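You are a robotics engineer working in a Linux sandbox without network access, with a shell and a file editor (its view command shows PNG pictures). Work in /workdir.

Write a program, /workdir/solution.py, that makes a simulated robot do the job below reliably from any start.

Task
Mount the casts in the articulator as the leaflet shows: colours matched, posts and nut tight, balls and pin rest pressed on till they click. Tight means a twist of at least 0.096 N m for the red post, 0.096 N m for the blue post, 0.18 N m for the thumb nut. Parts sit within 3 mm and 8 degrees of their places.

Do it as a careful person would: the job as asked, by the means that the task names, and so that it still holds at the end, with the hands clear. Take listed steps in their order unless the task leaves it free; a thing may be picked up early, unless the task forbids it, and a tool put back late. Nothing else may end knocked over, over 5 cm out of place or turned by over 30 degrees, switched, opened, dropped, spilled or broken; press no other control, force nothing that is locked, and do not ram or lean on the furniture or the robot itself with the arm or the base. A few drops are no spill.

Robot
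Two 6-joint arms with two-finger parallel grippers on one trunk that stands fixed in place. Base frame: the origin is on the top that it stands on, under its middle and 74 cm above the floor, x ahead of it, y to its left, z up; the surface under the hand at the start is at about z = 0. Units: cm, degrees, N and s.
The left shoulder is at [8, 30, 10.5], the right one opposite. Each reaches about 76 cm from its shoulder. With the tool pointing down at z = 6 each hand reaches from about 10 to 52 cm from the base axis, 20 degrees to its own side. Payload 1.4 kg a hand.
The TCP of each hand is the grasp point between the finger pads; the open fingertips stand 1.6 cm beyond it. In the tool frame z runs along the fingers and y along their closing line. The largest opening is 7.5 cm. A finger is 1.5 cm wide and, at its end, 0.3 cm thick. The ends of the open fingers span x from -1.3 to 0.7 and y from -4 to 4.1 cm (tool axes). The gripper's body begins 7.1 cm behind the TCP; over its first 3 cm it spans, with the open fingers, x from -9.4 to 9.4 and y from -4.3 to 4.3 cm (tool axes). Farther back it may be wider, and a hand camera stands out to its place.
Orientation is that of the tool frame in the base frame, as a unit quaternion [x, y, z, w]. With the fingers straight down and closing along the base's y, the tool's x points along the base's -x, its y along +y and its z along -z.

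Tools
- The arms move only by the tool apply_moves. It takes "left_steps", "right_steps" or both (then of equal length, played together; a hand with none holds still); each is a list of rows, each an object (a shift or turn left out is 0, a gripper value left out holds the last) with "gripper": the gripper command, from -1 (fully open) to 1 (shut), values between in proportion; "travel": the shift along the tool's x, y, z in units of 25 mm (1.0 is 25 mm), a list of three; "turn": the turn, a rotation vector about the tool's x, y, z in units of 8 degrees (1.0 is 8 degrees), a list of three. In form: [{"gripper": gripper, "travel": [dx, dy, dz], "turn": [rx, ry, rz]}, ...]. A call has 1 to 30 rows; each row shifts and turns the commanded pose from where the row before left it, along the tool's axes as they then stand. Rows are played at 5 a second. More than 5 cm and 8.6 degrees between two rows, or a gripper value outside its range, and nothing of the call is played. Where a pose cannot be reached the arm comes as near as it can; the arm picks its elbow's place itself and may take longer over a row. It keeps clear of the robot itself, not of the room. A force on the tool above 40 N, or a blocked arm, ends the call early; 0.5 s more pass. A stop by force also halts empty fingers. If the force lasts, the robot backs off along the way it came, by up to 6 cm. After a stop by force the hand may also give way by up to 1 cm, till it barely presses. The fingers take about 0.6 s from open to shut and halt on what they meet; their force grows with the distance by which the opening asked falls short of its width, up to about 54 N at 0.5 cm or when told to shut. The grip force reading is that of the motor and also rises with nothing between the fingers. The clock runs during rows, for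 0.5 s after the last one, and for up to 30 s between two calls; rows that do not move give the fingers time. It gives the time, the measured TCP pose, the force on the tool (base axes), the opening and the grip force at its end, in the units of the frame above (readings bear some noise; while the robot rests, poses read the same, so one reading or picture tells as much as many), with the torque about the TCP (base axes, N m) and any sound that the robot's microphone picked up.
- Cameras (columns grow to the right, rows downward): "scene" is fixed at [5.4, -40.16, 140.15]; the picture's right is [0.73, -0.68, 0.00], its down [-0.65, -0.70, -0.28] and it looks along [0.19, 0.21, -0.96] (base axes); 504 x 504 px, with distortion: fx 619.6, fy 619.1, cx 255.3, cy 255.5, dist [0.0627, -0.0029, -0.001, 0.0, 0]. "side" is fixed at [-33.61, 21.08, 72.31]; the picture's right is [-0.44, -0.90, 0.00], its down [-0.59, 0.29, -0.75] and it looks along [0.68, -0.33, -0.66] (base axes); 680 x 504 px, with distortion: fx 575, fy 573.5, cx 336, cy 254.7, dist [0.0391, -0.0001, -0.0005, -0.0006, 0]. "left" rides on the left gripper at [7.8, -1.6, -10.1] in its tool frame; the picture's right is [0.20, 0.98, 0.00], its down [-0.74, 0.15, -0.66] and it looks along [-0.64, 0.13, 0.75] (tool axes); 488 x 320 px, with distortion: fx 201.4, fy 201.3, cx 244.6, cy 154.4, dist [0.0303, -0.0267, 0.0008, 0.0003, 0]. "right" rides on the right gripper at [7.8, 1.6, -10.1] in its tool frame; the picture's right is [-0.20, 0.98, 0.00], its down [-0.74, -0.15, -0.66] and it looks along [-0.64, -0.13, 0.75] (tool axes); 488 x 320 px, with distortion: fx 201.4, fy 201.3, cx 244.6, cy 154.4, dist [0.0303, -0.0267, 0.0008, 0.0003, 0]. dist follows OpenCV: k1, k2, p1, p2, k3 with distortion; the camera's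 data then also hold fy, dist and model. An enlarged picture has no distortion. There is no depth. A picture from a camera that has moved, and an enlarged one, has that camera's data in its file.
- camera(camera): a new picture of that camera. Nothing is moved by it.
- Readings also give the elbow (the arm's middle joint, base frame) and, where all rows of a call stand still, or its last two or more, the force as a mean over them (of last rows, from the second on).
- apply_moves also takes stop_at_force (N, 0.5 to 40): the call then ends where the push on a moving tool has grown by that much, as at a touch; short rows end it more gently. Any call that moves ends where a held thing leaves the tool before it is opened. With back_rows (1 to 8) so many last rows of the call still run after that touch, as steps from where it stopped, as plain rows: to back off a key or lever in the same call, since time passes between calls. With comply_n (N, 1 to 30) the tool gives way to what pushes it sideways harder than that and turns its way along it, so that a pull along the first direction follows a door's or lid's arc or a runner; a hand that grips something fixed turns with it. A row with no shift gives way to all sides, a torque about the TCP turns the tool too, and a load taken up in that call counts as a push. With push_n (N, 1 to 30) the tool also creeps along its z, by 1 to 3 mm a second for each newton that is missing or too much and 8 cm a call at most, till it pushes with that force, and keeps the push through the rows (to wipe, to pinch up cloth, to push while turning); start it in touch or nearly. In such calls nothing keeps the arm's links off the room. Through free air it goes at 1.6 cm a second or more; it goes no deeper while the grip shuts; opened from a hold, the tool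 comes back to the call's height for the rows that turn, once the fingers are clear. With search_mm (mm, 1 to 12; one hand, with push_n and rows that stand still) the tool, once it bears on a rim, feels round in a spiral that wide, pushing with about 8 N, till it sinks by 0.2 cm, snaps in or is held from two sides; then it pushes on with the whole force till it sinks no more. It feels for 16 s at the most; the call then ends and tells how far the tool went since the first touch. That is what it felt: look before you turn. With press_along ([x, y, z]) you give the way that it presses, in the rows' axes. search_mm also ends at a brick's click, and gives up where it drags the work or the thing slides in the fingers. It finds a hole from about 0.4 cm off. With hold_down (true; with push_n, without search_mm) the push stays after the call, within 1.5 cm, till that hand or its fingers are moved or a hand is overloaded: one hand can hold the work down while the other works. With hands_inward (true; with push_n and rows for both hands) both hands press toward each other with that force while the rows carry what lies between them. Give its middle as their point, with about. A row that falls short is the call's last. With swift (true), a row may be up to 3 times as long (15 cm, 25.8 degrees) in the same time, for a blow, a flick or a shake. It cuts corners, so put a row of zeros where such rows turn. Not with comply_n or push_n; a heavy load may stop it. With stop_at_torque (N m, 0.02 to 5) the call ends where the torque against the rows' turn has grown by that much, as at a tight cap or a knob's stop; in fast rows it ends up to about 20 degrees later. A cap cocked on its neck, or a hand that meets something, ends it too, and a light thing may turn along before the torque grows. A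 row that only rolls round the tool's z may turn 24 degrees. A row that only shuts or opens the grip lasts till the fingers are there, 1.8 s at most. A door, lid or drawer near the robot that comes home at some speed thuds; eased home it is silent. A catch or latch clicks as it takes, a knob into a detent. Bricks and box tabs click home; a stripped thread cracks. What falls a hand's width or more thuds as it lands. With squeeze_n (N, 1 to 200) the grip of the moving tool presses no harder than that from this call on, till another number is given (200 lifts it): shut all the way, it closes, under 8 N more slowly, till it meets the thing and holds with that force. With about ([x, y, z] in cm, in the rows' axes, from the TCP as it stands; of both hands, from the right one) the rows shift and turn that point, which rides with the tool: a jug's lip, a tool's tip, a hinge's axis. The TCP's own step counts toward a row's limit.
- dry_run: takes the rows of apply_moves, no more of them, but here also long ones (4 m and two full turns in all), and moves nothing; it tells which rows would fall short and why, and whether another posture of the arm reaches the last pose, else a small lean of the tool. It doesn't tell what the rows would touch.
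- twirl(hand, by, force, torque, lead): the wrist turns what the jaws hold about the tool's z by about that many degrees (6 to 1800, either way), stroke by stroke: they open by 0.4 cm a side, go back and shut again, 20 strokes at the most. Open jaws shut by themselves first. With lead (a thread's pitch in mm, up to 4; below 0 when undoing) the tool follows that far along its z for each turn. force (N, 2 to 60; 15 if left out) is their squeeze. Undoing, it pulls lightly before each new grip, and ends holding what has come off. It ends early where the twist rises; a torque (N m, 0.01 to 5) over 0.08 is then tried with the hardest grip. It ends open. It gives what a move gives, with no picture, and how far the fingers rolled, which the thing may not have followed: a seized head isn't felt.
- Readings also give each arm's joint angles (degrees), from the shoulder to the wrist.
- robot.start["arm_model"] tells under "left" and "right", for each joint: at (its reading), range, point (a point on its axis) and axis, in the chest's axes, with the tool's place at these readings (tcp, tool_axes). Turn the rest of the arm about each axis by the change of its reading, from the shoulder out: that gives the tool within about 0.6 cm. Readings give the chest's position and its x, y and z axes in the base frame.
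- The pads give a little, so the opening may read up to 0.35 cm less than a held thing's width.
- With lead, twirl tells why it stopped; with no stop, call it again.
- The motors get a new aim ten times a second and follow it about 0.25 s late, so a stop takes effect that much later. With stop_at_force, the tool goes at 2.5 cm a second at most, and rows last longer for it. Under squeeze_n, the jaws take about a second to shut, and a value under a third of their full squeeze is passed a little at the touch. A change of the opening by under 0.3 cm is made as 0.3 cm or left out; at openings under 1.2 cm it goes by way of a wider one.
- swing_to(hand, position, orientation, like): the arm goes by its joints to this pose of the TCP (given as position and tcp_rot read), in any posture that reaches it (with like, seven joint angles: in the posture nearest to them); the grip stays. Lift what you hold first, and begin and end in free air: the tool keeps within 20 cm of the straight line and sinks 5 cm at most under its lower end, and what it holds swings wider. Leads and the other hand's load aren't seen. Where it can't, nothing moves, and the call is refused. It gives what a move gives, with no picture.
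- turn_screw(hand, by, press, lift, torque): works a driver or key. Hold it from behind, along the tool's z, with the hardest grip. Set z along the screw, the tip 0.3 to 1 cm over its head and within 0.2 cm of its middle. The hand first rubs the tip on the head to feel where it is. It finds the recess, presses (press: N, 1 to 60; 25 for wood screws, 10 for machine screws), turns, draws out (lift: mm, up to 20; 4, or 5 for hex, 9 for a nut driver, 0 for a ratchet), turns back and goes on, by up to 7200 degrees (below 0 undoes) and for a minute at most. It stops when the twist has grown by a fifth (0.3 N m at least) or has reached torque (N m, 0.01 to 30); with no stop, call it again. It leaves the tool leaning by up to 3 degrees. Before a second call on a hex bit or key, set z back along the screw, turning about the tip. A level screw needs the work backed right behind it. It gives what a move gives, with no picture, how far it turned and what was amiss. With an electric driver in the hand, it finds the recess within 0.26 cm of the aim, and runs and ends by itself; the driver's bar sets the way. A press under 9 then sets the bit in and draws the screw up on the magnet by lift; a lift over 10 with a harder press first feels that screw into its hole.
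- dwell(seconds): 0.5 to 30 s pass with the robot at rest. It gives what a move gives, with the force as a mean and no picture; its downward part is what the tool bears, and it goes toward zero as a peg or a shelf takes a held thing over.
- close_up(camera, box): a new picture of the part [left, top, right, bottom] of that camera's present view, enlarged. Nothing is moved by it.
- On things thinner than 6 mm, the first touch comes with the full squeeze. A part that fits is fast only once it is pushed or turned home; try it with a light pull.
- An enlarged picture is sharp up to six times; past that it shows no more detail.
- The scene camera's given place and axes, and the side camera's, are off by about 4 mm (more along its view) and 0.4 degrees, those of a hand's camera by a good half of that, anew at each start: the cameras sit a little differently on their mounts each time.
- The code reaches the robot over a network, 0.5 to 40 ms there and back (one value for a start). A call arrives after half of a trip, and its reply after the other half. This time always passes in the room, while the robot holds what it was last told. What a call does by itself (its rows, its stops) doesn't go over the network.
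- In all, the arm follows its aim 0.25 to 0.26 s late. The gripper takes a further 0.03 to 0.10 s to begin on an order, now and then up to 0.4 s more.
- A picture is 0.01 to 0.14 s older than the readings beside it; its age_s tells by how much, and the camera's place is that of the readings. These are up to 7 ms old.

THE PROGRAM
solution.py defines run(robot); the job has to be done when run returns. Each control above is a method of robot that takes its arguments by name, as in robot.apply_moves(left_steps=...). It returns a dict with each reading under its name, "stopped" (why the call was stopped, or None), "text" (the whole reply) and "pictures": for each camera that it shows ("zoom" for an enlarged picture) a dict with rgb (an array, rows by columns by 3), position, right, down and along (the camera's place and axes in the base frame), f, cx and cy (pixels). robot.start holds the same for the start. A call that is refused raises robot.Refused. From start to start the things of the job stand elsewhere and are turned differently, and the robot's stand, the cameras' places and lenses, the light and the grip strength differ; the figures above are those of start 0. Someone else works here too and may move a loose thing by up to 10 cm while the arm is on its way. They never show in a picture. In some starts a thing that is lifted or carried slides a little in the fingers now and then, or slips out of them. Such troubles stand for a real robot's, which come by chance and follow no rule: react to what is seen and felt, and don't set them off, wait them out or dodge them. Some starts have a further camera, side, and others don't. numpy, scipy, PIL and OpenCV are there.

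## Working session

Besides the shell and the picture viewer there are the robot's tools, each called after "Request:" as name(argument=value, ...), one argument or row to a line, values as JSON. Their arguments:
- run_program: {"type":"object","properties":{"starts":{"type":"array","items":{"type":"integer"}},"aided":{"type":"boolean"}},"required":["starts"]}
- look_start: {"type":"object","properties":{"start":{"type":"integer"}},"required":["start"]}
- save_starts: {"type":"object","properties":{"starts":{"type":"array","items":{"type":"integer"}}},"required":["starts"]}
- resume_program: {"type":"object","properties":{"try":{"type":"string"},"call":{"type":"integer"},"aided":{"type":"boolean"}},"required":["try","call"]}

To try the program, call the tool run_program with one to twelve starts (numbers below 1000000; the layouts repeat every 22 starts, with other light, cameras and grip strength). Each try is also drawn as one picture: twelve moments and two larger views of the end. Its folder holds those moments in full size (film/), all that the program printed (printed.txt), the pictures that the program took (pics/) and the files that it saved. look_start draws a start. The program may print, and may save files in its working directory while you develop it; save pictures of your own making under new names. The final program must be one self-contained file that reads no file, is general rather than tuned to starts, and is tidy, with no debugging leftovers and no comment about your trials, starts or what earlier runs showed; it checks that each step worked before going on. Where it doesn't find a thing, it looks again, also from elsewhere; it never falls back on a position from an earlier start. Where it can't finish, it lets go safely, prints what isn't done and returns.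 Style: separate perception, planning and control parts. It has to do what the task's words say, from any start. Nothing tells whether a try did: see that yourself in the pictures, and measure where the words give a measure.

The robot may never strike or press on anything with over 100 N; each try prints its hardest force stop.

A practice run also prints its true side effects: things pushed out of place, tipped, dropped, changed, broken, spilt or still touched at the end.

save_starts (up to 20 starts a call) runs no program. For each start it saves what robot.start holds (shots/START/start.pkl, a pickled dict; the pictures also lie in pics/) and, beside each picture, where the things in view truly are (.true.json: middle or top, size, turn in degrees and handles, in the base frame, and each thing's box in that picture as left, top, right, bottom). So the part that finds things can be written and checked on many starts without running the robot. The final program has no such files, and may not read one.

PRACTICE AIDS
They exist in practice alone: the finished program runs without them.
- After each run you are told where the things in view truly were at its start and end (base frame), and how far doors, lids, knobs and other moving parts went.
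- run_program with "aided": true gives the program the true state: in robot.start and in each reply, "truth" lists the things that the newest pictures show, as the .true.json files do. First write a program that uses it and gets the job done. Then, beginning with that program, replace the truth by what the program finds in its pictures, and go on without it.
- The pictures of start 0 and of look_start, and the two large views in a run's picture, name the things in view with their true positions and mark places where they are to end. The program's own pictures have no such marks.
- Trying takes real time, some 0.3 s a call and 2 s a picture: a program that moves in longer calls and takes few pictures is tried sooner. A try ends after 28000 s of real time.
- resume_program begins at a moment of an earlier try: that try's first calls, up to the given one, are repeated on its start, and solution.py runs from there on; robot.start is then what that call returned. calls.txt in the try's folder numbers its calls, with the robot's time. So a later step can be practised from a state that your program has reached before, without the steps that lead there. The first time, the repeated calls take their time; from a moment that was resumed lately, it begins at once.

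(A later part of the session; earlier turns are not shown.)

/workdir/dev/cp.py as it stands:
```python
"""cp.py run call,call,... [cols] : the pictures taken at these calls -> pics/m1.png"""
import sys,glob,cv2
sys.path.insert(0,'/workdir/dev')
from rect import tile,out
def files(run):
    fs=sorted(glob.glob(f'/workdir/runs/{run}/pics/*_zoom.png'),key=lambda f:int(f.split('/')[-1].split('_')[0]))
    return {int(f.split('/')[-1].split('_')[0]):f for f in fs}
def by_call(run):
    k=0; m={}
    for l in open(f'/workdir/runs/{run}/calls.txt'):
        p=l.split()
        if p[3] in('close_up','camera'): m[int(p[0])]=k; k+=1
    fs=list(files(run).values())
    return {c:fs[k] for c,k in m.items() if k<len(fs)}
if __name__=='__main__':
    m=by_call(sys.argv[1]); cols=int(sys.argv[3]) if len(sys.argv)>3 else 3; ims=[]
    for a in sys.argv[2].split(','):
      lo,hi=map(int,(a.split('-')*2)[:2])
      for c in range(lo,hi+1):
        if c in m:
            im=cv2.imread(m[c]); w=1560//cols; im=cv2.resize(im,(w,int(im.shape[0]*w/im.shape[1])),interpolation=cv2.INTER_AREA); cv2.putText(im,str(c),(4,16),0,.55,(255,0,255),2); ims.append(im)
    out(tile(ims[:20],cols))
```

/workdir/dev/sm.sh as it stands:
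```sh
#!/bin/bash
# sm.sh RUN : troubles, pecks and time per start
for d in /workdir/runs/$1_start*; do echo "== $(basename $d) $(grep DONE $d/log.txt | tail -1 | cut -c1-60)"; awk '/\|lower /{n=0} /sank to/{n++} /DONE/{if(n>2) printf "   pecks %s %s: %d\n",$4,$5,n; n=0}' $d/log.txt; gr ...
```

Request:
run_program(
  starts=[282,261,262,263,264,265,266,267,268,269,270,271],
  aided=true,
)

```text
start 282: the program ran to its end; ended at 1293 s after 1013 calls; force stops 0; side effects: none; picture: runs/056_start282/film.png
truly, at the start (base frame, cm): articulator base middle [20.9, -22.9, 1.4], turned 142.0 degrees; cross beam middle [16.6, 7.4, 0.5], turned -51.0 degrees; green mounting plate middle [40.6, -16.6, 0.8], turned 3.0 degrees; lower cast middle [53.1, -16.1, 1.9], turned 135.0 degrees; wax bite middle [44.7, -32.2, 0.5], turned 169.0 degrees; upper cast middle [63.9, -33.8, 2.2], turned -77.0 degrees; orange mounting plate middle [35.0, -3.2, 1.5], turned -125.0 degrees; upper arm middle [23.8, 16.9, 0.8], turned 55.0 degrees; incisal pin middle [18.6, -5.0, 7.0], turned -49.0 degrees; red post middle [11.9, 2.7, 5.2], turned -49.0 degrees; red hinge ball middle [28.2, -33.1, 0.9], turned 177.0 degrees; blue post middle [15.3, -1.2, 5.2], turned -49.0 degrees; blue hinge ball middle [14.3, -9.6, 0.9], turned 168.0 degrees; pin rest middle [15.7, 29.1, 0.6], turned -148.0 degrees; thumb nut middle [30.7, -14.9, 0.8], turned 146.0 degrees; wax box middle [26.2, 43.1, 2.0], turned -50.0 degrees
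truly, at the end (base frame, cm): articulator base middle [22.7, -23.0, 1.4], turned 134.0 degrees; cross beam middle [18.0, -27.4, 8.8], turned 134.0 degrees; green mounting plate middle [22.2, -23.5, 2.3], turned 132.0 degrees; lower cast middle [22.2, -23.5, 4.4], turned 131.0 degrees; wax bite middle [21.9, -23.8, 6.3], turned 130.0 degrees; upper cast middle [22.3, -23.6, 8.6], turned 130.0 degrees; orange mounting plate middle [22.3, -23.6, 11.7], turned 131.0 degrees; upper arm middle [22.6, -23.3, 11.6], turned 133.0 degrees; incisal pin middle [27.3, -18.8, 8.5], turned -93.0 degrees; red post middle [21.8, -31.4, 5.9], turned -153.0 degrees; red hinge ball middle [21.8, -31.4, 10.6], turned -124.0 degrees; blue post middle [14.2, -23.5, 5.9], turned -90.0 degrees; blue hinge ball middle [14.2, -23.5, 10.6], turned 70.0 degrees; pin rest middle [27.1, -18.7, 2.1], turned -163.0 degrees; thumb nut middle [22.3, -23.6, 12.8], turned 102.0 degrees; wax box middle [26.2, 43.1, 2.0], turned -50.0 degrees

start 261: the program ran to its end; ended at 1217 s after 943 calls; force stops 0; side effects: none; picture: runs/056_start261/film.png
truly, at the start (base frame, cm): articulator base middle [16.0, 7.1, 1.4], turned -73.0 degrees; cross beam middle [33.3, 28.5, 0.5], turned -96.0 degrees; green mounting plate middle [31.8, -2.6, 0.8], turned 44.0 degrees; lower cast middle [39.3, 10.4, 1.9], turned -138.0 degrees; wax bite middle [48.8, -25.4, 0.5], turned -59.0 degrees; upper cast middle [36.3, -12.2, 2.2], turned 102.0 degrees; orange mounting plate middle [36.8, -35.4, 1.5], turned 160.0 degrees; upper arm middle [43.5, 25.6, 0.8], turned 0.0 degrees; incisal pin middle [23.5, 27.3, 7.0], turned -88.0 degrees; red post middle [23.3, 37.6, 5.2], turned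 -88.0 degrees; red hinge ball middle [17.5, -13.9, 0.9], turned -21.0 degrees; blue post middle [23.4, 32.4, 5.2], turned -88.0 degrees; blue hinge ball middle [45.9, 39.0, 0.9], turned 55.0 degrees; pin rest middle [44.9, 46.6, 0.6], turned 62.0 degrees; thumb nut middle [45.1, -3.9, 0.8], turned 40.0 degrees; parts board middle [23.4, 32.4, 2.1], turned -88.0 degrees
truly, at the end (base frame, cm): articulator base middle [15.9, 7.1, 1.4], turned -72.0 degrees; cross beam middle [22.1, 9.1, 8.8], turned 107.0 degrees; green mounting plate middle [16.5, 7.3, 2.3], turned -73.0 degrees; lower cast middle [16.6, 7.4, 4.4], turned -74.0 degrees; wax bite middle [16.9, 7.5, 6.3], turned -74.0 degrees; upper cast middle [16.5, 7.4, 8.6], turned -73.0 degrees; orange mounting plate middle [16.4, 7.4, 11.7], turned -73.0 degrees; upper arm middle [16.1, 7.2, 11.6], turned -73.0 degrees; incisal pin middle [10.1, 5.3, 8.5], turned -178.0 degrees; red post middle [20.4, 14.3, 5.9], turned -162.0 degrees; red hinge ball middle [20.4, 14.3, 10.6], turned -120.0 degrees; blue post middle [23.8, 3.8, 5.9], turned 152.0 degrees; blue hinge ball middle [23.8, 3.8, 10.6], turned -60.0 degrees; pin rest middle [10.1, 5.3, 2.1], turned -43.0 degrees; thumb nut middle [16.4, 7.4, 12.8], turned 33.0 degrees; parts board middle [23.3, 32.6, 2.1], turned -89.0 degrees

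start 262: the program ran to its end; ended at 1228 s after 960 calls; force stops 0; side effects: none; picture: runs/056_start262/film.png
truly, at the start (base frame, cm): articulator base middle [33.5, 9.1, 1.4], turned -59.0 degrees; cross beam middle [47.9, 24.5, 0.5], turned -130.0 degrees; green mounting plate middle [15.7, 17.2, 0.8], turned 171.0 degrees; lower cast middle [8.1, 8.4, 1.9], turned -179.0 degrees; wax bite middle [2.1, -17.2, 0.5], turned 90.0 degrees; upper cast middle [24.6, -4.3, 2.2], turned -124.0 degrees; orange mounting plate middle [9.0, -6.7, 1.5], turned -162.0 degrees; upper arm middle [57.8, 18.7, 0.8], turned -40.0 degrees; incisal pin middle [38.5, 32.9, 7.0], turned -156.0 degrees; red post middle [47.9, 37.0, 5.2], turned -156.0 degrees; red hinge ball middle [26.2, -18.2, 0.9], turned 106.0 degrees; blue post middle [43.1, 34.9, 5.2], turned -156.0 degrees; blue hinge ball middle [48.3, 5.6, 0.9], turned 55.0 degrees; pin rest middle [22.9, 21.3, 0.6], turned 169.0 degrees; thumb nut middle [21.5, -26.8, 0.8], turned 61.0 degrees; parts board middle [43.1, 34.9, 2.1], turned -156.0 degrees
truly, at the end (base frame, cm): articulator base middle [33.5, 9.1, 1.4], turned -59.0 degrees; cross beam middle [39.1, 12.3, 8.8], turned 121.0 degrees; green mounting plate middle [34.1, 9.4, 2.3], turned -61.0 degrees; lower cast middle [34.1, 9.4, 4.4], turned -62.0 degrees; wax bite middle [34.4, 9.7, 6.3], turned -62.0 degrees; upper cast middle [34.0, 9.4, 8.6], turned -61.0 degrees; orange mounting plate middle [34.0, 9.4, 11.7], turned -61.0 degrees; upper arm middle [33.7, 9.2, 11.6], turned -60.0 degrees; incisal pin middle [28.1, 6.0, 8.5], turned 160.0 degrees; red post middle [36.2, 17.1, 5.9], turned 9.0 degrees; red hinge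 ball middle [36.2, 17.1, 10.6], turned -135.0 degrees; blue post middle [41.9, 7.6, 5.9], turned -171.0 degrees; blue hinge ball middle [41.9, 7.6, 10.6], turned -76.0 degrees; pin rest middle [28.2, 5.9, 2.1], turned 154.0 degrees; thumb nut middle [34.0, 9.4, 12.8], turned 16.0 degrees; putty base tub middle [21.9, -44.5, 3.8], turned -125.0 degrees

start 263: the program ran to its end; ended at 1166 s after 885 calls; force stops 0; side effects: none; picture: runs/056_start263/film.png
truly, at the start (base frame, cm): articulator base middle [36.8, 7.0, 1.4], turned 20.0 degrees; cross beam middle [45.4, 25.9, 0.5], turned -151.0 degrees; green mounting plate middle [21.7, 25.9, 0.8], turned -91.0 degrees; lower cast middle [15.9, 9.3, 1.9], turned 108.0 degrees; wax bite middle [17.3, -30.3, 0.5], turned -56.0 degrees; upper cast middle [19.0, -5.4, 2.2], turned -141.0 degrees; orange mounting plate middle [28.8, -11.1, 1.5], turned 113.0 degrees; upper arm middle [65.8, 22.2, 0.8], turned 44.0 degrees; incisal pin middle [34.7, 33.8, 7.0], turned -154.0 degrees; red post middle [43.9, 38.2, 5.2], turned -154.0 degrees; red hinge ball middle [12.6, -18.4, 0.9], turned -66.0 degrees; blue post middle [39.3, 35.9, 5.2], turned -154.0 degrees; blue hinge ball middle [61.8, 36.4, 0.9], turned -153.0 degrees; pin rest middle [67.9, 39.7, 0.6], turned 153.0 degrees; thumb nut middle [14.4, -12.8, 0.8], turned -3.0 degrees; putty base tub middle [21.9, -44.5, 3.8], turned -125.0 degrees
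truly, at the end (base frame, cm): articulator base middle [36.7, 7.0, 1.4], turned 20.0 degrees; cross beam middle [34.4, 13.0, 8.8], turned -160.0 degrees; green mounting plate middle [36.5, 7.6, 2.3], turned 19.0 degrees; lower cast middle [36.5, 7.6, 4.4], turned 17.0 degrees; wax bite middle [36.3, 8.1, 6.3], turned 18.0 degrees; upper cast middle [36.5, 7.6, 8.6], turned 19.0 degrees; orange mounting plate middle [36.5, 7.6, 11.7], turned 19.0 degrees; upper arm middle [36.6, 7.3, 11.6], turned 19.0 degrees; incisal pin middle [38.8, 1.2, 8.5], turned 178.0 degrees; red post middle [29.3, 11.2, 5.9], turned -47.0 degrees; red hinge ball middle [29.3, 11.2, 10.6], turned -178.0 degrees; blue post middle [39.6, 15.0, 5.9], turned -19.0 degrees; blue hinge ball middle [39.6, 15.0, 10.6], turned 90.0 degrees; pin rest middle [38.8, 1.3, 2.1], turned 138.0 degrees; thumb nut middle [36.5, 7.6, 12.8], turned -29.0 degrees; putty base tub middle [21.9, -44.5, 3.8], turned -125.0 degrees

start 264: the program ran to its end; ended at 722 s after 536 calls; force stops 0; side effects: none; picture: runs/056_start264/film.png
truly, at the start (base frame, cm): articulator base middle [28.4, -14.0, 1.4], turned 133.0 degrees; cross beam middle [20.0, 4.5, 0.5], turned -37.0 degrees; green mounting plate middle [32.3, -31.3, 0.8], turned 88.0 degrees; lower cast middle [43.5, -34.8, 1.9], turned -36.0 degrees; wax bite middle [54.3, -37.9, 0.5], turned 23.0 degrees; upper cast middle [40.5, -20.6, 2.2], turned -38.0 degrees; orange mounting plate middle [50.8, -27.2, 1.5], turned -53.0 degrees; upper arm middle [25.6, 13.9, 0.8], turned 46.0 degrees; incisal pin middle [14.9, -0.8, 7.0], turned -42.0 degrees; red post middle [7.3, 6.1, 5.2], turned -42.0 degrees; red hinge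 ball middle [36.5, -2.9, 0.9], turned -45.0 degrees; blue post middle [11.2, 2.6, 5.2], turned -42.0 degrees; blue hinge ball middle [12.9, 23.7, 0.9], turned 106.0 degrees; pin rest middle [-3.0, -16.5, 0.6], turned -21.0 degrees; thumb nut middle [65.7, -39.3, 0.8], turned 62.0 degrees; wax box middle [26.2, 43.1, 2.0], turned -50.0 degrees
truly, at the end (base frame, cm): articulator base middle [28.3, -14.0, 1.4], turned 133.0 degrees; cross beam middle [23.6, -18.4, 8.8], turned -47.0 degrees; green mounting plate middle [32.3, -31.3, 0.8], turned 88.0 degrees; lower cast middle [43.5, -34.8, 1.9], turned -36.0 degrees; wax bite middle [54.3, -37.9, 0.5], turned 23.0 degrees; upper cast middle [40.5, -20.6, 2.2], turned -38.0 degrees; orange mounting plate middle [50.8, -27.2, 1.5], turned -53.0 degrees; upper arm middle [25.6, 13.9, 0.8], turned 46.0 degrees; incisal pin middle [14.9, -0.8, 7.0], turned -42.0 degrees; red post middle [27.3, -22.5, 5.9], turned -28.0 degrees; red hinge ball middle [36.5, -2.9, 0.9], turned -45.0 degrees; blue post middle [19.9, -14.3, 5.9], turned -72.0 degrees; blue hinge ball middle [12.7, 30.6, 0.9], turned 101.0 degrees; pin rest middle [-3.0, -16.5, 0.6], turned -21.0 degrees; thumb nut middle [65.7, -39.3, 0.8], turned 62.0 degrees; wax box middle [26.2, 43.1, 2.0], turned -50.0 degrees
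Stopped: no hand can bring the blue ball to its place. Not done: blue ball, red ball, green plate, pin rest, lower cast, wax bite, upper cast, orange plate, upper arm, incisal pin, thumb nut.

start 265: the program ran to its end; ended at 1109 s after 893 calls; force stops 0; side effects: none; picture: runs/056_start265/film.png
truly, at the start (base frame, cm): articulator base middle [32.7, -0.8, 1.4], turned 96.0 degrees; cross beam middle [28.2, 21.1, 0.5], turned -78.0 degrees; green mounting plate middle [17.2, -18.0, 0.8], turned -128.0 degrees; lower cast middle [38.6, -48.4, 1.9], turned 138.0 degrees; wax bite middle [50.6, -42.9, 0.5], turned 151.0 degrees; upper cast middle [44.1, -28.0, 2.2], turned -92.0 degrees; orange mounting plate middle [33.4, -38.1, 1.5], turned -140.0 degrees; upper arm middle [46.5, 21.9, 0.8], turned -41.0 degrees; incisal pin middle [15.8, 11.7, 7.0], turned -108.0 degrees; red post middle [19.1, 21.5, 5.2], turned -108.0 degrees; red hinge ball middle [36.5, -22.6, 0.9], turned -3.0 degrees; blue post middle [17.4, 16.5, 5.2], turned -108.0 degrees; blue hinge ball middle [22.1, 42.6, 0.9], turned 128.0 degrees; pin rest middle [45.5, 7.5, 0.6], turned -103.0 degrees; thumb nut middle [41.1, -20.3, 0.8], turned -77.0 degrees; leaflet middle [58.4, -11.0, 13.3], turned -90.0 degrees
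truly, at the end (base frame, cm): articulator base middle [32.6, -0.9, 1.4], turned 95.0 degrees; cross beam middle [26.2, -1.5, 8.8], turned -84.0 degrees; green mounting plate middle [32.0, -0.9, 2.3], turned 94.0 degrees; lower cast middle [32.0, -1.0, 4.4], turned 93.0 degrees; wax bite middle [31.5, -1.0, 6.3], turned 96.0 degrees; upper cast middle [31.9, -0.9, 8.6], turned 96.0 degrees; orange mounting plate middle [31.9, -0.9, 11.7], turned 96.0 degrees; upper arm middle [32.4, -0.9, 11.6], turned 95.0 degrees; incisal pin middle [38.8, -0.4, 8.5], turned -49.0 degrees; red post middle [26.7, -7.0, 5.9], turned 117.0 degrees; red hinge ball middle [26.7, -7.0, 10.6], turned -75.0 degrees; blue post middle [25.7, 4.0, 5.9], turned 176.0 degrees; blue hinge ball middle [25.7, 4.0, 10.6], turned 90.0 degrees; pin rest middle [38.8, -0.3, 2.1], turned -134.0 degrees; thumb nut middle [31.9, -0.9, 12.8], turned -110.0 degrees; parts board middle [17.4, 16.6, 2.1], turned -108.0 degrees

start 266: the program ran to its end; ended at 1255 s after 975 calls; force stops 0; side effects: none; picture: runs/056_start266/film.png
truly, at the start (base frame, cm): articulator base middle [35.0, 8.5, 1.4], turned -137.0 degrees; cross beam middle [48.2, 23.5, 0.5], turned -159.0 degrees; green mounting plate middle [8.8, -10.3, 0.8], turned -39.0 degrees; lower cast middle [19.6, 23.9, 1.9], turned -174.0 degrees; wax bite middle [16.9, -23.8, 0.5], turned -154.0 degrees; upper cast middle [19.1, -6.2, 2.2], turned -123.0 degrees; orange mounting plate middle [12.9, 11.9, 1.5], turned -63.0 degrees; upper arm middle [32.4, 41.3, 0.8], turned -134.0 degrees; incisal pin middle [39.7, 26.1, 7.0], turned -135.0 degrees; red post middle [46.9, 33.3, 5.2], turned -135.0 degrees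; red hinge ball middle [29.9, -6.0, 0.9], turned 78.0 degrees; blue post middle [43.3, 29.6, 5.2], turned -135.0 degrees; blue hinge ball middle [58.7, 23.5, 0.9], turned 24.0 degrees; pin rest middle [61.8, 33.0, 0.6], turned 127.0 degrees; thumb nut middle [13.1, -16.2, 0.8], turned 68.0 degrees; parts board middle [43.3, 29.6, 2.1], turned -135.0 degrees
truly, at the end (base frame, cm): articulator base middle [35.0, 8.5, 1.4], turned -136.0 degrees; cross beam middle [39.5, 3.9, 8.8], turned 44.0 degrees; green mounting plate middle [35.5, 8.1, 2.3], turned -138.0 degrees; lower cast middle [35.5, 8.1, 4.4], turned -138.0 degrees; wax bite middle [35.8, 7.7, 6.3], turned -137.0 degrees; upper cast middle [35.5, 8.1, 8.6], turned -135.0 degrees; orange mounting plate middle [35.5, 8.1, 11.7], turned -134.0 degrees; upper arm middle [35.2, 8.4, 11.6], turned -137.0 degrees; incisal pin middle [30.9, 13.0, 8.5], turned -164.0 degrees; red post middle [43.5, 7.7, 5.9], turned -164.0 degrees; red hinge ball middle [43.5, 7.7, 10.6], turned 74.0 degrees; blue post middle [35.5, 0.1, 5.9], turned -45.0 degrees; blue hinge ball middle [35.5, 0.1, 10.6], turned 167.0 degrees; pin rest middle [30.8, 13.0, 2.1], turned 171.0 degrees; thumb nut middle [35.4, 8.1, 12.8], turned 106.0 degrees; putty base tub middle [21.9, -44.5, 3.8], turned -125.0 degrees

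start 267: the program ran to its end; ended at 1324 s after 1109 calls; force stops 0; side effects: none; picture: runs/056_start267/film.png
truly, at the start (base frame, cm): articulator base middle [38.9, 11.2, 1.4], turned -14.0 degrees; cross beam middle [55.3, 30.4, 0.5], turned -143.0 degrees; green mounting plate middle [17.9, 24.9, 0.8], turned -98.0 degrees; lower cast middle [14.7, 6.2, 1.9], turned -94.0 degrees; wax bite middle [20.6, -28.4, 0.5], turned 93.0 degrees; upper cast middle [32.7, 31.6, 2.2], turned -152.0 degrees; orange mounting plate middle [15.9, -11.3, 1.5], turned -68.0 degrees; upper arm middle [61.2, 19.3, 0.8], turned -37.0 degrees; incisal pin middle [45.0, 32.1, 7.0], turned -118.0 degrees; red post middle [49.9, 41.1, 5.2], turned -118.0 degrees; red hinge ball middle [22.4, -15.7, 0.9], turned 162.0 degrees; blue post middle [47.5, 36.5, 5.2], turned -118.0 degrees; blue hinge ball middle [67.1, 37.0, 0.9], turned -137.0 degrees; pin rest middle [68.9, 44.3, 0.6], turned 141.0 degrees; thumb nut middle [21.4, -4.5, 0.8], turned -120.0 degrees; putty base tub middle [25.5, -41.0, 3.8], turned -125.0 degrees
truly, at the end (base frame, cm): articulator base middle [38.9, 11.2, 1.4], turned -14.0 degrees; cross beam middle [40.5, 17.5, 8.8], turned 166.0 degrees; green mounting plate middle [39.1, 11.8, 2.3], turned -15.0 degrees; lower cast middle [39.1, 11.9, 4.4], turned -17.0 degrees; wax bite middle [39.2, 12.3, 6.3], turned -16.0 degrees; upper cast middle [39.1, 11.8, 8.6], turned -14.0 degrees; orange mounting plate middle [39.1, 11.8, 11.7], turned -14.0 degrees; upper arm middle [38.9, 11.4, 11.6], turned -14.0 degrees; incisal pin middle [37.4, 5.2, 8.5], turned 165.0 degrees; red post middle [35.1, 18.8, 5.9], turned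 -148.0 degrees; red hinge ball middle [35.1, 18.8, 10.6], turned -136.0 degrees; blue post middle [45.8, 16.2, 5.9], turned -150.0 degrees; blue hinge ball middle [45.8, 16.2, 10.6], turned 179.0 degrees; pin rest middle [37.5, 5.2, 2.1], turned 153.0 degrees; thumb nut middle [39.1, 11.8, 12.8], turned -165.0 degrees; putty base tub middle [25.5, -41.0, 3.8], turned -125.0 degrees

start 268: the program ran to its end; ended at 1315 s after 1072 calls; force stops 0; side effects: none; picture: runs/056_start268/film.png
truly, at the start (base frame, cm): articulator base middle [26.9, 25.1, 1.4], turned 176.0 degrees; cross beam middle [52.4, 31.1, 0.5], turned -120.0 degrees; green mounting plate middle [18.0, 10.0, 0.8], turned 153.0 degrees; lower cast middle [5.8, 11.2, 1.9], turned -161.0 degrees; wax bite middle [3.0, -10.0, 0.5], turned -120.0 degrees; upper cast middle [17.1, -4.3, 2.2], turned 130.0 degrees; orange mounting plate middle [34.4, 8.4, 1.5], turned 125.0 degrees; upper arm middle [61.5, 22.7, 0.8], turned 135.0 degrees; incisal pin middle [42.7, 38.3, 7.0], turned -146.0 degrees; red post middle [51.2, 44.0, 5.2], turned -146.0 degrees; red hinge ball middle [27.7, -1.9, 0.9], turned -95.0 degrees; blue post middle [46.9, 41.1, 5.2], turned -146.0 degrees; blue hinge ball middle [66.2, 48.3, 0.9], turned 67.0 degrees; pin rest middle [43.4, 49.9, 0.6], turned -141.0 degrees; thumb nut middle [24.0, -10.5, 0.8], turned 17.0 degrees; putty base tub middle [21.9, -37.5, 3.8], turned -125.0 degrees
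truly, at the end (base frame, cm): articulator base middle [26.8, 25.1, 1.4], turned 176.0 degrees; cross beam middle [26.4, 18.6, 8.8], turned 176.0 degrees; green mounting plate middle [26.8, 24.4, 2.3], turned 175.0 degrees; lower cast middle [26.8, 24.4, 4.4], turned 175.0 degrees; wax bite middle [26.8, 24.0, 6.3], turned 175.0 degrees; upper cast middle [26.8, 24.4, 8.6], turned 174.0 degrees; orange mounting plate middle [26.8, 24.4, 11.7], turned 173.0 degrees; upper arm middle [26.9, 24.8, 11.6], turned 175.0 degrees; incisal pin middle [27.4, 31.2, 8.5], turned -175.0 degrees; red post middle [31.9, 18.3, 5.9], turned 78.0 degrees; red hinge ball middle [31.9, 18.3, 10.6], turned -136.0 degrees; blue post middle [20.9, 19.1, 5.9], turned 43.0 degrees; blue hinge ball middle [20.9, 19.1, 10.6], turned 77.0 degrees; pin rest middle [27.3, 31.2, 2.1], turned 79.0 degrees; thumb nut middle [26.8, 24.4, 12.8], turned -146.0 degrees; putty base tub middle [21.9, -37.5, 3.8], turned -125.0 degrees

start 269: the program ran to its end; ended at 1190 s after 948 calls; force stops 0; side effects: none; picture: runs/056_start269/film.png
truly, at the start (base frame, cm): articulator base middle [24.0, 13.1, 1.4], turned -169.0 degrees; cross beam middle [46.6, 25.9, 0.5], turned -120.0 degrees; green mounting plate middle [11.3, 0.9, 0.8], turned -116.0 degrees; lower cast middle [8.1, -8.5, 1.9], turned -129.0 degrees; wax bite middle [22.2, -31.8, 0.5], turned -152.0 degrees; upper cast middle [17.9, -14.5, 2.2], turned -108.0 degrees; orange mounting plate middle [27.6, -7.9, 1.5], turned -69.0 degrees; upper arm middle [67.0, 22.7, 0.8], turned -166.0 degrees; incisal pin middle [34.2, 24.5, 7.0], turned -124.0 degrees; red post middle [40.0, 33.0, 5.2], turned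 -124.0 degrees; red hinge ball middle [0.6, -15.1, 0.9], turned -180.0 degrees; blue post middle [37.1, 28.6, 5.2], turned -124.0 degrees; blue hinge ball middle [28.0, 30.5, 0.9], turned -111.0 degrees; pin rest middle [36.5, 43.1, 0.6], turned 10.0 degrees; thumb nut middle [41.2, 4.2, 0.8], turned 50.0 degrees; parts board middle [37.1, 28.6, 2.1], turned -124.0 degrees
truly, at the end (base frame, cm): articulator base middle [23.9, 13.1, 1.4], turned -169.0 degrees; cross beam middle [25.2, 6.8, 8.8], turned -169.0 degrees; green mounting plate middle [24.1, 12.4, 2.3], turned -169.0 degrees; lower cast middle [24.1, 12.4, 4.4], turned -169.0 degrees; wax bite middle [24.1, 12.0, 6.3], turned -170.0 degrees; upper cast middle [24.1, 12.4, 8.6], turned -172.0 degrees; orange mounting plate middle [24.1, 12.4, 11.7], turned -173.0 degrees; upper arm middle [24.0, 12.9, 11.6], turned -170.0 degrees; incisal pin middle [22.8, 19.1, 8.5], turned 176.0 degrees; red post middle [30.6, 7.8, 5.9], turned -168.0 degrees; red hinge ball middle [30.6, 7.8, 10.6], turned -121.0 degrees; blue post middle [19.8, 5.7, 5.9], turned -168.0 degrees; blue hinge ball middle [19.8, 5.7, 10.6], turned 165.0 degrees; pin rest middle [22.8, 19.1, 2.1], turned -50.0 degrees; thumb nut middle [24.1, 12.5, 12.8], turned 7.0 degrees; putty base tub middle [18.4, -48.1, 3.8], turned -125.0 degrees

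start 270: the simulator could not run this start; take another

start 271: the program ran to its end; ended at 1311 s after 1010 calls; force stops 0; side effects: none; picture: runs/056_start271/film.png
truly, at the start (base frame, cm): articulator base middle [31.0, -11.0, 1.4], turned 39.0 degrees; cross beam middle [18.4, 6.2, 0.5], turned -32.0 degrees; green mounting plate middle [25.5, -32.3, 0.8], turned 122.0 degrees; lower cast middle [47.1, -35.7, 1.9], turned -58.0 degrees; wax bite middle [64.7, -36.6, 0.5], turned -109.0 degrees; upper cast middle [46.9, -14.7, 2.2], turned -121.0 degrees; orange mounting plate middle [40.7, -22.2, 1.5], turned -95.0 degrees; upper arm middle [26.8, 13.5, 0.8], turned 45.0 degrees; incisal pin middle [13.9, 0.7, 7.0], turned -44.0 degrees; red post middle [6.6, 7.8, 5.2], turned -44.0 degrees; red hinge ball middle [53.4, -18.4, 0.9], turned -156.0 degrees; blue post middle [10.3, 4.2, 5.2], turned -44.0 degrees; blue hinge ball middle [35.0, 4.5, 0.9], turned -11.0 degrees; pin rest middle [19.7, 26.6, 0.6], turned 57.0 degrees; thumb nut middle [60.4, -21.8, 0.8], turned 27.0 degrees; wax box middle [26.2, 43.1, 2.0], turned -50.0 degrees
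truly, at the end (base frame, cm): articulator base middle [30.9, -11.0, 1.4], turned 39.0 degrees; cross beam middle [26.8, -6.1, 8.8], turned -141.0 degrees; green mounting plate middle [30.5, -10.5, 2.3], turned 38.0 degrees; lower cast middle [30.5, -10.5, 4.4], turned 37.0 degrees; wax bite middle [30.2, -10.2, 6.3], turned 37.0 degrees; upper cast middle [30.5, -10.5, 8.6], turned 37.0 degrees; orange mounting plate middle [30.5, -10.5, 11.7], turned 37.0 degrees; upper arm middle [30.7, -10.9, 11.6], turned 38.0 degrees; incisal pin middle [34.7, -15.8, 8.5], turned -7.0 degrees; red post middle [22.6, -9.5, 5.9], turned -59.0 degrees; red hinge ball middle [22.6, -9.5, 10.6], turned -165.0 degrees; blue post middle [31.1, -2.6, 5.9], turned 30.0 degrees; blue hinge ball middle [31.1, -2.6, 10.6], turned 71.0 degrees; pin rest middle [34.8, -15.8, 2.1], turned 26.0 degrees; thumb nut middle [30.5, -10.5, 12.8], turned 97.0 degrees; wax box middle [26.2, 43.1, 2.0], turned -50.0 degrees
```

```bash
cd /workdir && cp solution_051.py solution.py; ls runs | tail -12; N=14 W=150 dev/sm.sh 056
```

```text
055_start254
056_start261
056_start262
056_start263
056_start264
056_start265
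056_start266
056_start267
056_start268
056_start269
056_start271
056_start282
== 056_start261 [942 1213s] DONE thumb nut cpu 210 01:03
   pecks thumb nut: 4
[576 732s] |||TROUBLE in check_seated : the wax bite does not sit right @ ['check_seated']
== 056_start262 [959 1223s] DONE thumb nut cpu 196 01:03
== 056_start263 [884 1161s] DONE thumb nut cpu 213 01:03
== 056_start264 [273 428s] DONE beam cpu 60 00:42
[281 438s]    gone left ['blue ball']
[281 438s] ||||TROUBLE in reach_for : the blue ball is not where it was @ ['reach_for', 'go_over', 'look_round']
[284 442s] |||TROUBLE in glide : the left arm came too near to the robot @ ['glide', 'command', 'call']
[301 458s] ||||TROUBLE in sight : the blue ball is not where it was @ ['sight']
[490 663s] ||TROUBLE in attempt : no hand can bring the blue ball to its place @ ['attempt', 'mount', 'fetch']
[496 672s] ||TROUBLE in attempt : no hand can bring the blue ball to its place @ ['attempt', 'mount', 'fetch']
[502 679s] ||TROUBLE in attempt : no hand can bring the blue ball to its place @ ['attempt', 'mount', 'fetch']
[508 686s] ||TROUBLE in attempt : no hand can bring the blue ball to its place @ ['attempt', 'mount', 'fetch']
[514 693s] ||TROUBLE in attempt : no hand can bring the blue ball to its place @ ['attempt', 'mount', 'fetch']
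[520 700s] ||TROUBLE in attempt : no hand can bring the blue ball to its place @ ['attempt', 'mount', 'fetch']
[526 708s] ||TROUBLE in attempt : no hand can bring the blue ball to its place @ ['attempt', 'mount', 'fetch']
[532 715s] ||TROUBLE in attempt : no hand can bring the blue ball to its place @ ['attempt', 'mount', 'fetch']
== 056_start265 [892 1102s] DONE thumb nut cpu 161 01:01
== 056_start266 [974 1250s] DONE thumb nut cpu 247 01:04
   pecks beam cpu: 5
== 056_start267 [1108 1321s] DONE thumb nut cpu 228 01:08
[289 420s] |||||TROUBLE in glide : the left arm does not reach there @ ['glide', '_postures']
[302 430s] |||||TROUBLE in sight : the blue ball is not where it was @ ['sight']
[893 1005s] |||TROUBLE in check_seated : the incisal pin does not sit right @ ['check_seated']
== 056_start268 [1071 1310s] DONE thumb nut cpu 205 01:05
[28 43s] |||TROUBLE in calibrate : the base is not where it was @ ['calibrate']
[271 428s] ||||TROUBLE in lower : a part slipped out of the left hand @ ['lower', 'go_over', 'go', 'travel', 'command', 'call']
[537 669s]    gone left ['pin rest']
[537 669s] ||||TROUBLE in reach_for : the pin rest is not where it was @ ['reach_for', 'go_over', 'look_round']
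[646 774s] ||||TROUBLE in lower : a part slipped out of the left hand @ ['lower', 'go_over', 'go', 'travel', 'command', 'call']
== 056_start269 [946 1186s] DONE thumb nut cpu 192 01:02
   pecks beam cpu: 3
== 056_start271 [1009 1306s] DONE thumb nut cpu 217 01:05
   pecks thumb nut: 3
[615 780s]    gone left ['upper arm']
[615 780s] ||||TROUBLE in reach_for : the upper arm is not where it was @ ['reach_for', 'go_over', 'look_round']
[672 836s] ||||TROUBLE in glide : a part slipped out of the right hand @ ['glide', 'command', 'call']
[690 856s]     > apply_moves {'stopped': 'stopped in row 5 (right hand): the held thing left the tool; the commanded pose is now the measured one', 'h
[690 856s] ||||TROUBLE in lower : a part slipped out of the right hand @ ['lower', 'go_over', 'go', 'travel', 'command', 'call']
== 056_start282 [1011 1281s] DONE thumb nut cpu 231 01:04
```

```bash
cd /workdir; awk -F'[[ ]' '$2>=273 && $2<=330' runs/056_start264/log.txt | cut -c1-180; python3 dev/cp.py 056_start264 274-283,288-301 4
```

```text
[273 428s]     look r base m0.65 l161 d0.05 | beam m0.86 l55 d0.07 | red post m0.61 l7 d0.03 | blue post m0.78 l11 d0.03
[273 428s]    astray 0.03 0.01 0.8
[273 428s] CHECKPOINT 3 call 273
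[273 428s] DONE beam cpu 60 00:42
[273 428s]    = beam: true xy [-0.01 -0.01] z [8.3, 9.3] yaw -180 tilt 0 | belief [-0.02 -0.01  0.  ] yaw -0.1 tilt 0.3
[273 428s] do blue ball
[274 428s]    astray 37.44 -8.44 90.1
[274 428s]    plan leg(left grip(tilt 90 skew -10) [42.29 27.    0.89] c1.0 relay) -14.999999999999998
[275 432s] ||take left blue ball grip(tilt 90 skew -10)
[277 435s]     look l blue ball m0.01 l14 d0.16
[281 438s]     look l blue ball m0.02 l10 d0.08
[281 438s]    gone left ['blue ball']
[281 438s] ||||TROUBLE in reach_for : the blue ball is not where it was @ ['reach_for', 'go_over', 'look_round']
[281 438s] |recover blue ball the blue ball is not where it was
[282 440s]    astray 37.44 -8.44 90.1
[283 441s]    fingers 5.71 0.2 {}
[284 442s]     > apply_moves {'left hand out of reach, approached as far as the arm can': "row 2 (row 2: the arm would meet the robot's body; short by 0.4 cm and 0.0 degrees)"}
[284 442s]    halts [np.float64(0.18013671487421162)]
[284 442s] |||TROUBLE in glide : the left arm came too near to the robot @ ['glide', 'command', 'call']
[284 442s] ||find [blue ball]
[285 442s]       at truth blue ball shows 0.36 score 0.74 top [ 0.76 13.67 29.62  0.39]
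[285 442s]       at truth blue ball shows 0.29 score 0.71 top [ 0.78 37.21 37.67  5.89]
[286 442s]       confirm scene blue ball MISSED off 1.4 score 0.76 ['best 0.67(array([0.4 , 0.68], dtype=float32), np.float64(0.5382177741412306))']
[290 442s]    search scene 1 lost ['blue ball']
[291 442s]       at truth blue ball shows 0.78 score 0.70 top [ 0.7  13.23 29.62  0.39]
[291 442s]       at truth blue ball shows 0.58 score 0.68 top [ 0.81 21.48 55.83  3.53]
[292 442s]    search left 1 lost []
[293 442s]    astray 45.90 -8.45 89.9
[293 442s]    plan None -14.999999999999998
[293 442s] ||inspect blue ball
[294 452s]    swing left [-0.1  0.1 -0.  -0.   0.  -0.1]
[296 458s]    look down on [12.94 29.93  0.89] right
[297 458s]     look r blue ball m0.37 l12 d1.00
[298 458s]       at truth blue ball shows 1.00 score 0.70 top [ 0.68 13.66 30.47  0.39]
[298 458s]       at truth blue ball shows 1.00 score 0.69 top [ 0.68 13.48 30.85  1.96]
[299 458s]       confirm right blue ball MISSED off 1.0 score 0.68 ['best 0.00']
[300 458s]       confirm right blue ball MISSED off 0.8 score 0.68 ['best 0.00']
[300 458s]    search right 1 lost ['blue ball']
[301 458s]     look r blue ball m0.44 l12 d2.90
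[301 458s] ||||TROUBLE in sight : the blue ball is not where it was @ ['sight']
[301 458s] |recover blue ball the blue ball is not where it was
[302 461s]    astray 45.90 -8.45 89.9
[303 462s]    fingers 7.49 0.1 {}
[304 463s] ||find [blue ball]
[305 463s]       at truth blue ball shows 0.00 score 0.40 top [ 0.72 53.96 28.29  2.36]
[305 463s]       at truth blue ball shows 0.00 score 0.40 top [ 0.83 52.95 25.57  3.53]
[310 463s]    search scene 1 lost ['blue ball']
[311 463s]       at truth blue ball shows 1.00 score 0.70 top [ 0.69 13.23 31.39  1.18]
[311 463s]       at truth blue ball shows 1.00 score 0.68 top [ 0.78 38.83 10.65  3.14]
[312 463s]       confirm right blue ball MISSED off 0.9 score 0.69 ['best 0.00']
[315 463s]    search right 1 lost ['blue ball']
[317 471s]    swing right [-0.  -0.1  0.1 -0.1  0.3  0.1]
[318 471s]       at truth blue ball shows 1.00 score 0.82 top [ 0.77 13.67 30.06  0.  ]
[318 471s]       at truth blue ball shows 1.00 score 0.73 top [ 0.79 52.95 25.57  3.53]
[319 471s]       confirm scene blue ball MISSED off 1.1 score 0.77 ['best 0.73(array([0.36, 0.82], dtype=float32), np.float64(0.5912739261192606))']
[323 471s]    search scene 1 lost ['blue ball']
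[326 478s]       at truth blue ball shows 1.00 score 0.81 top [ 0.75 13.67 30.06  0.39]
[326 478s]       at truth blue ball shows 1.00 score 0.74 top [ 0.79 42.86 14.28  0.79]
[327 478s]       confirm scene blue ball MISSED off 1.1 score 0.75 ['best 0.72(array([0.4 , 0.77], dtype=float32), np.float64(0.5891368120227991))']
```

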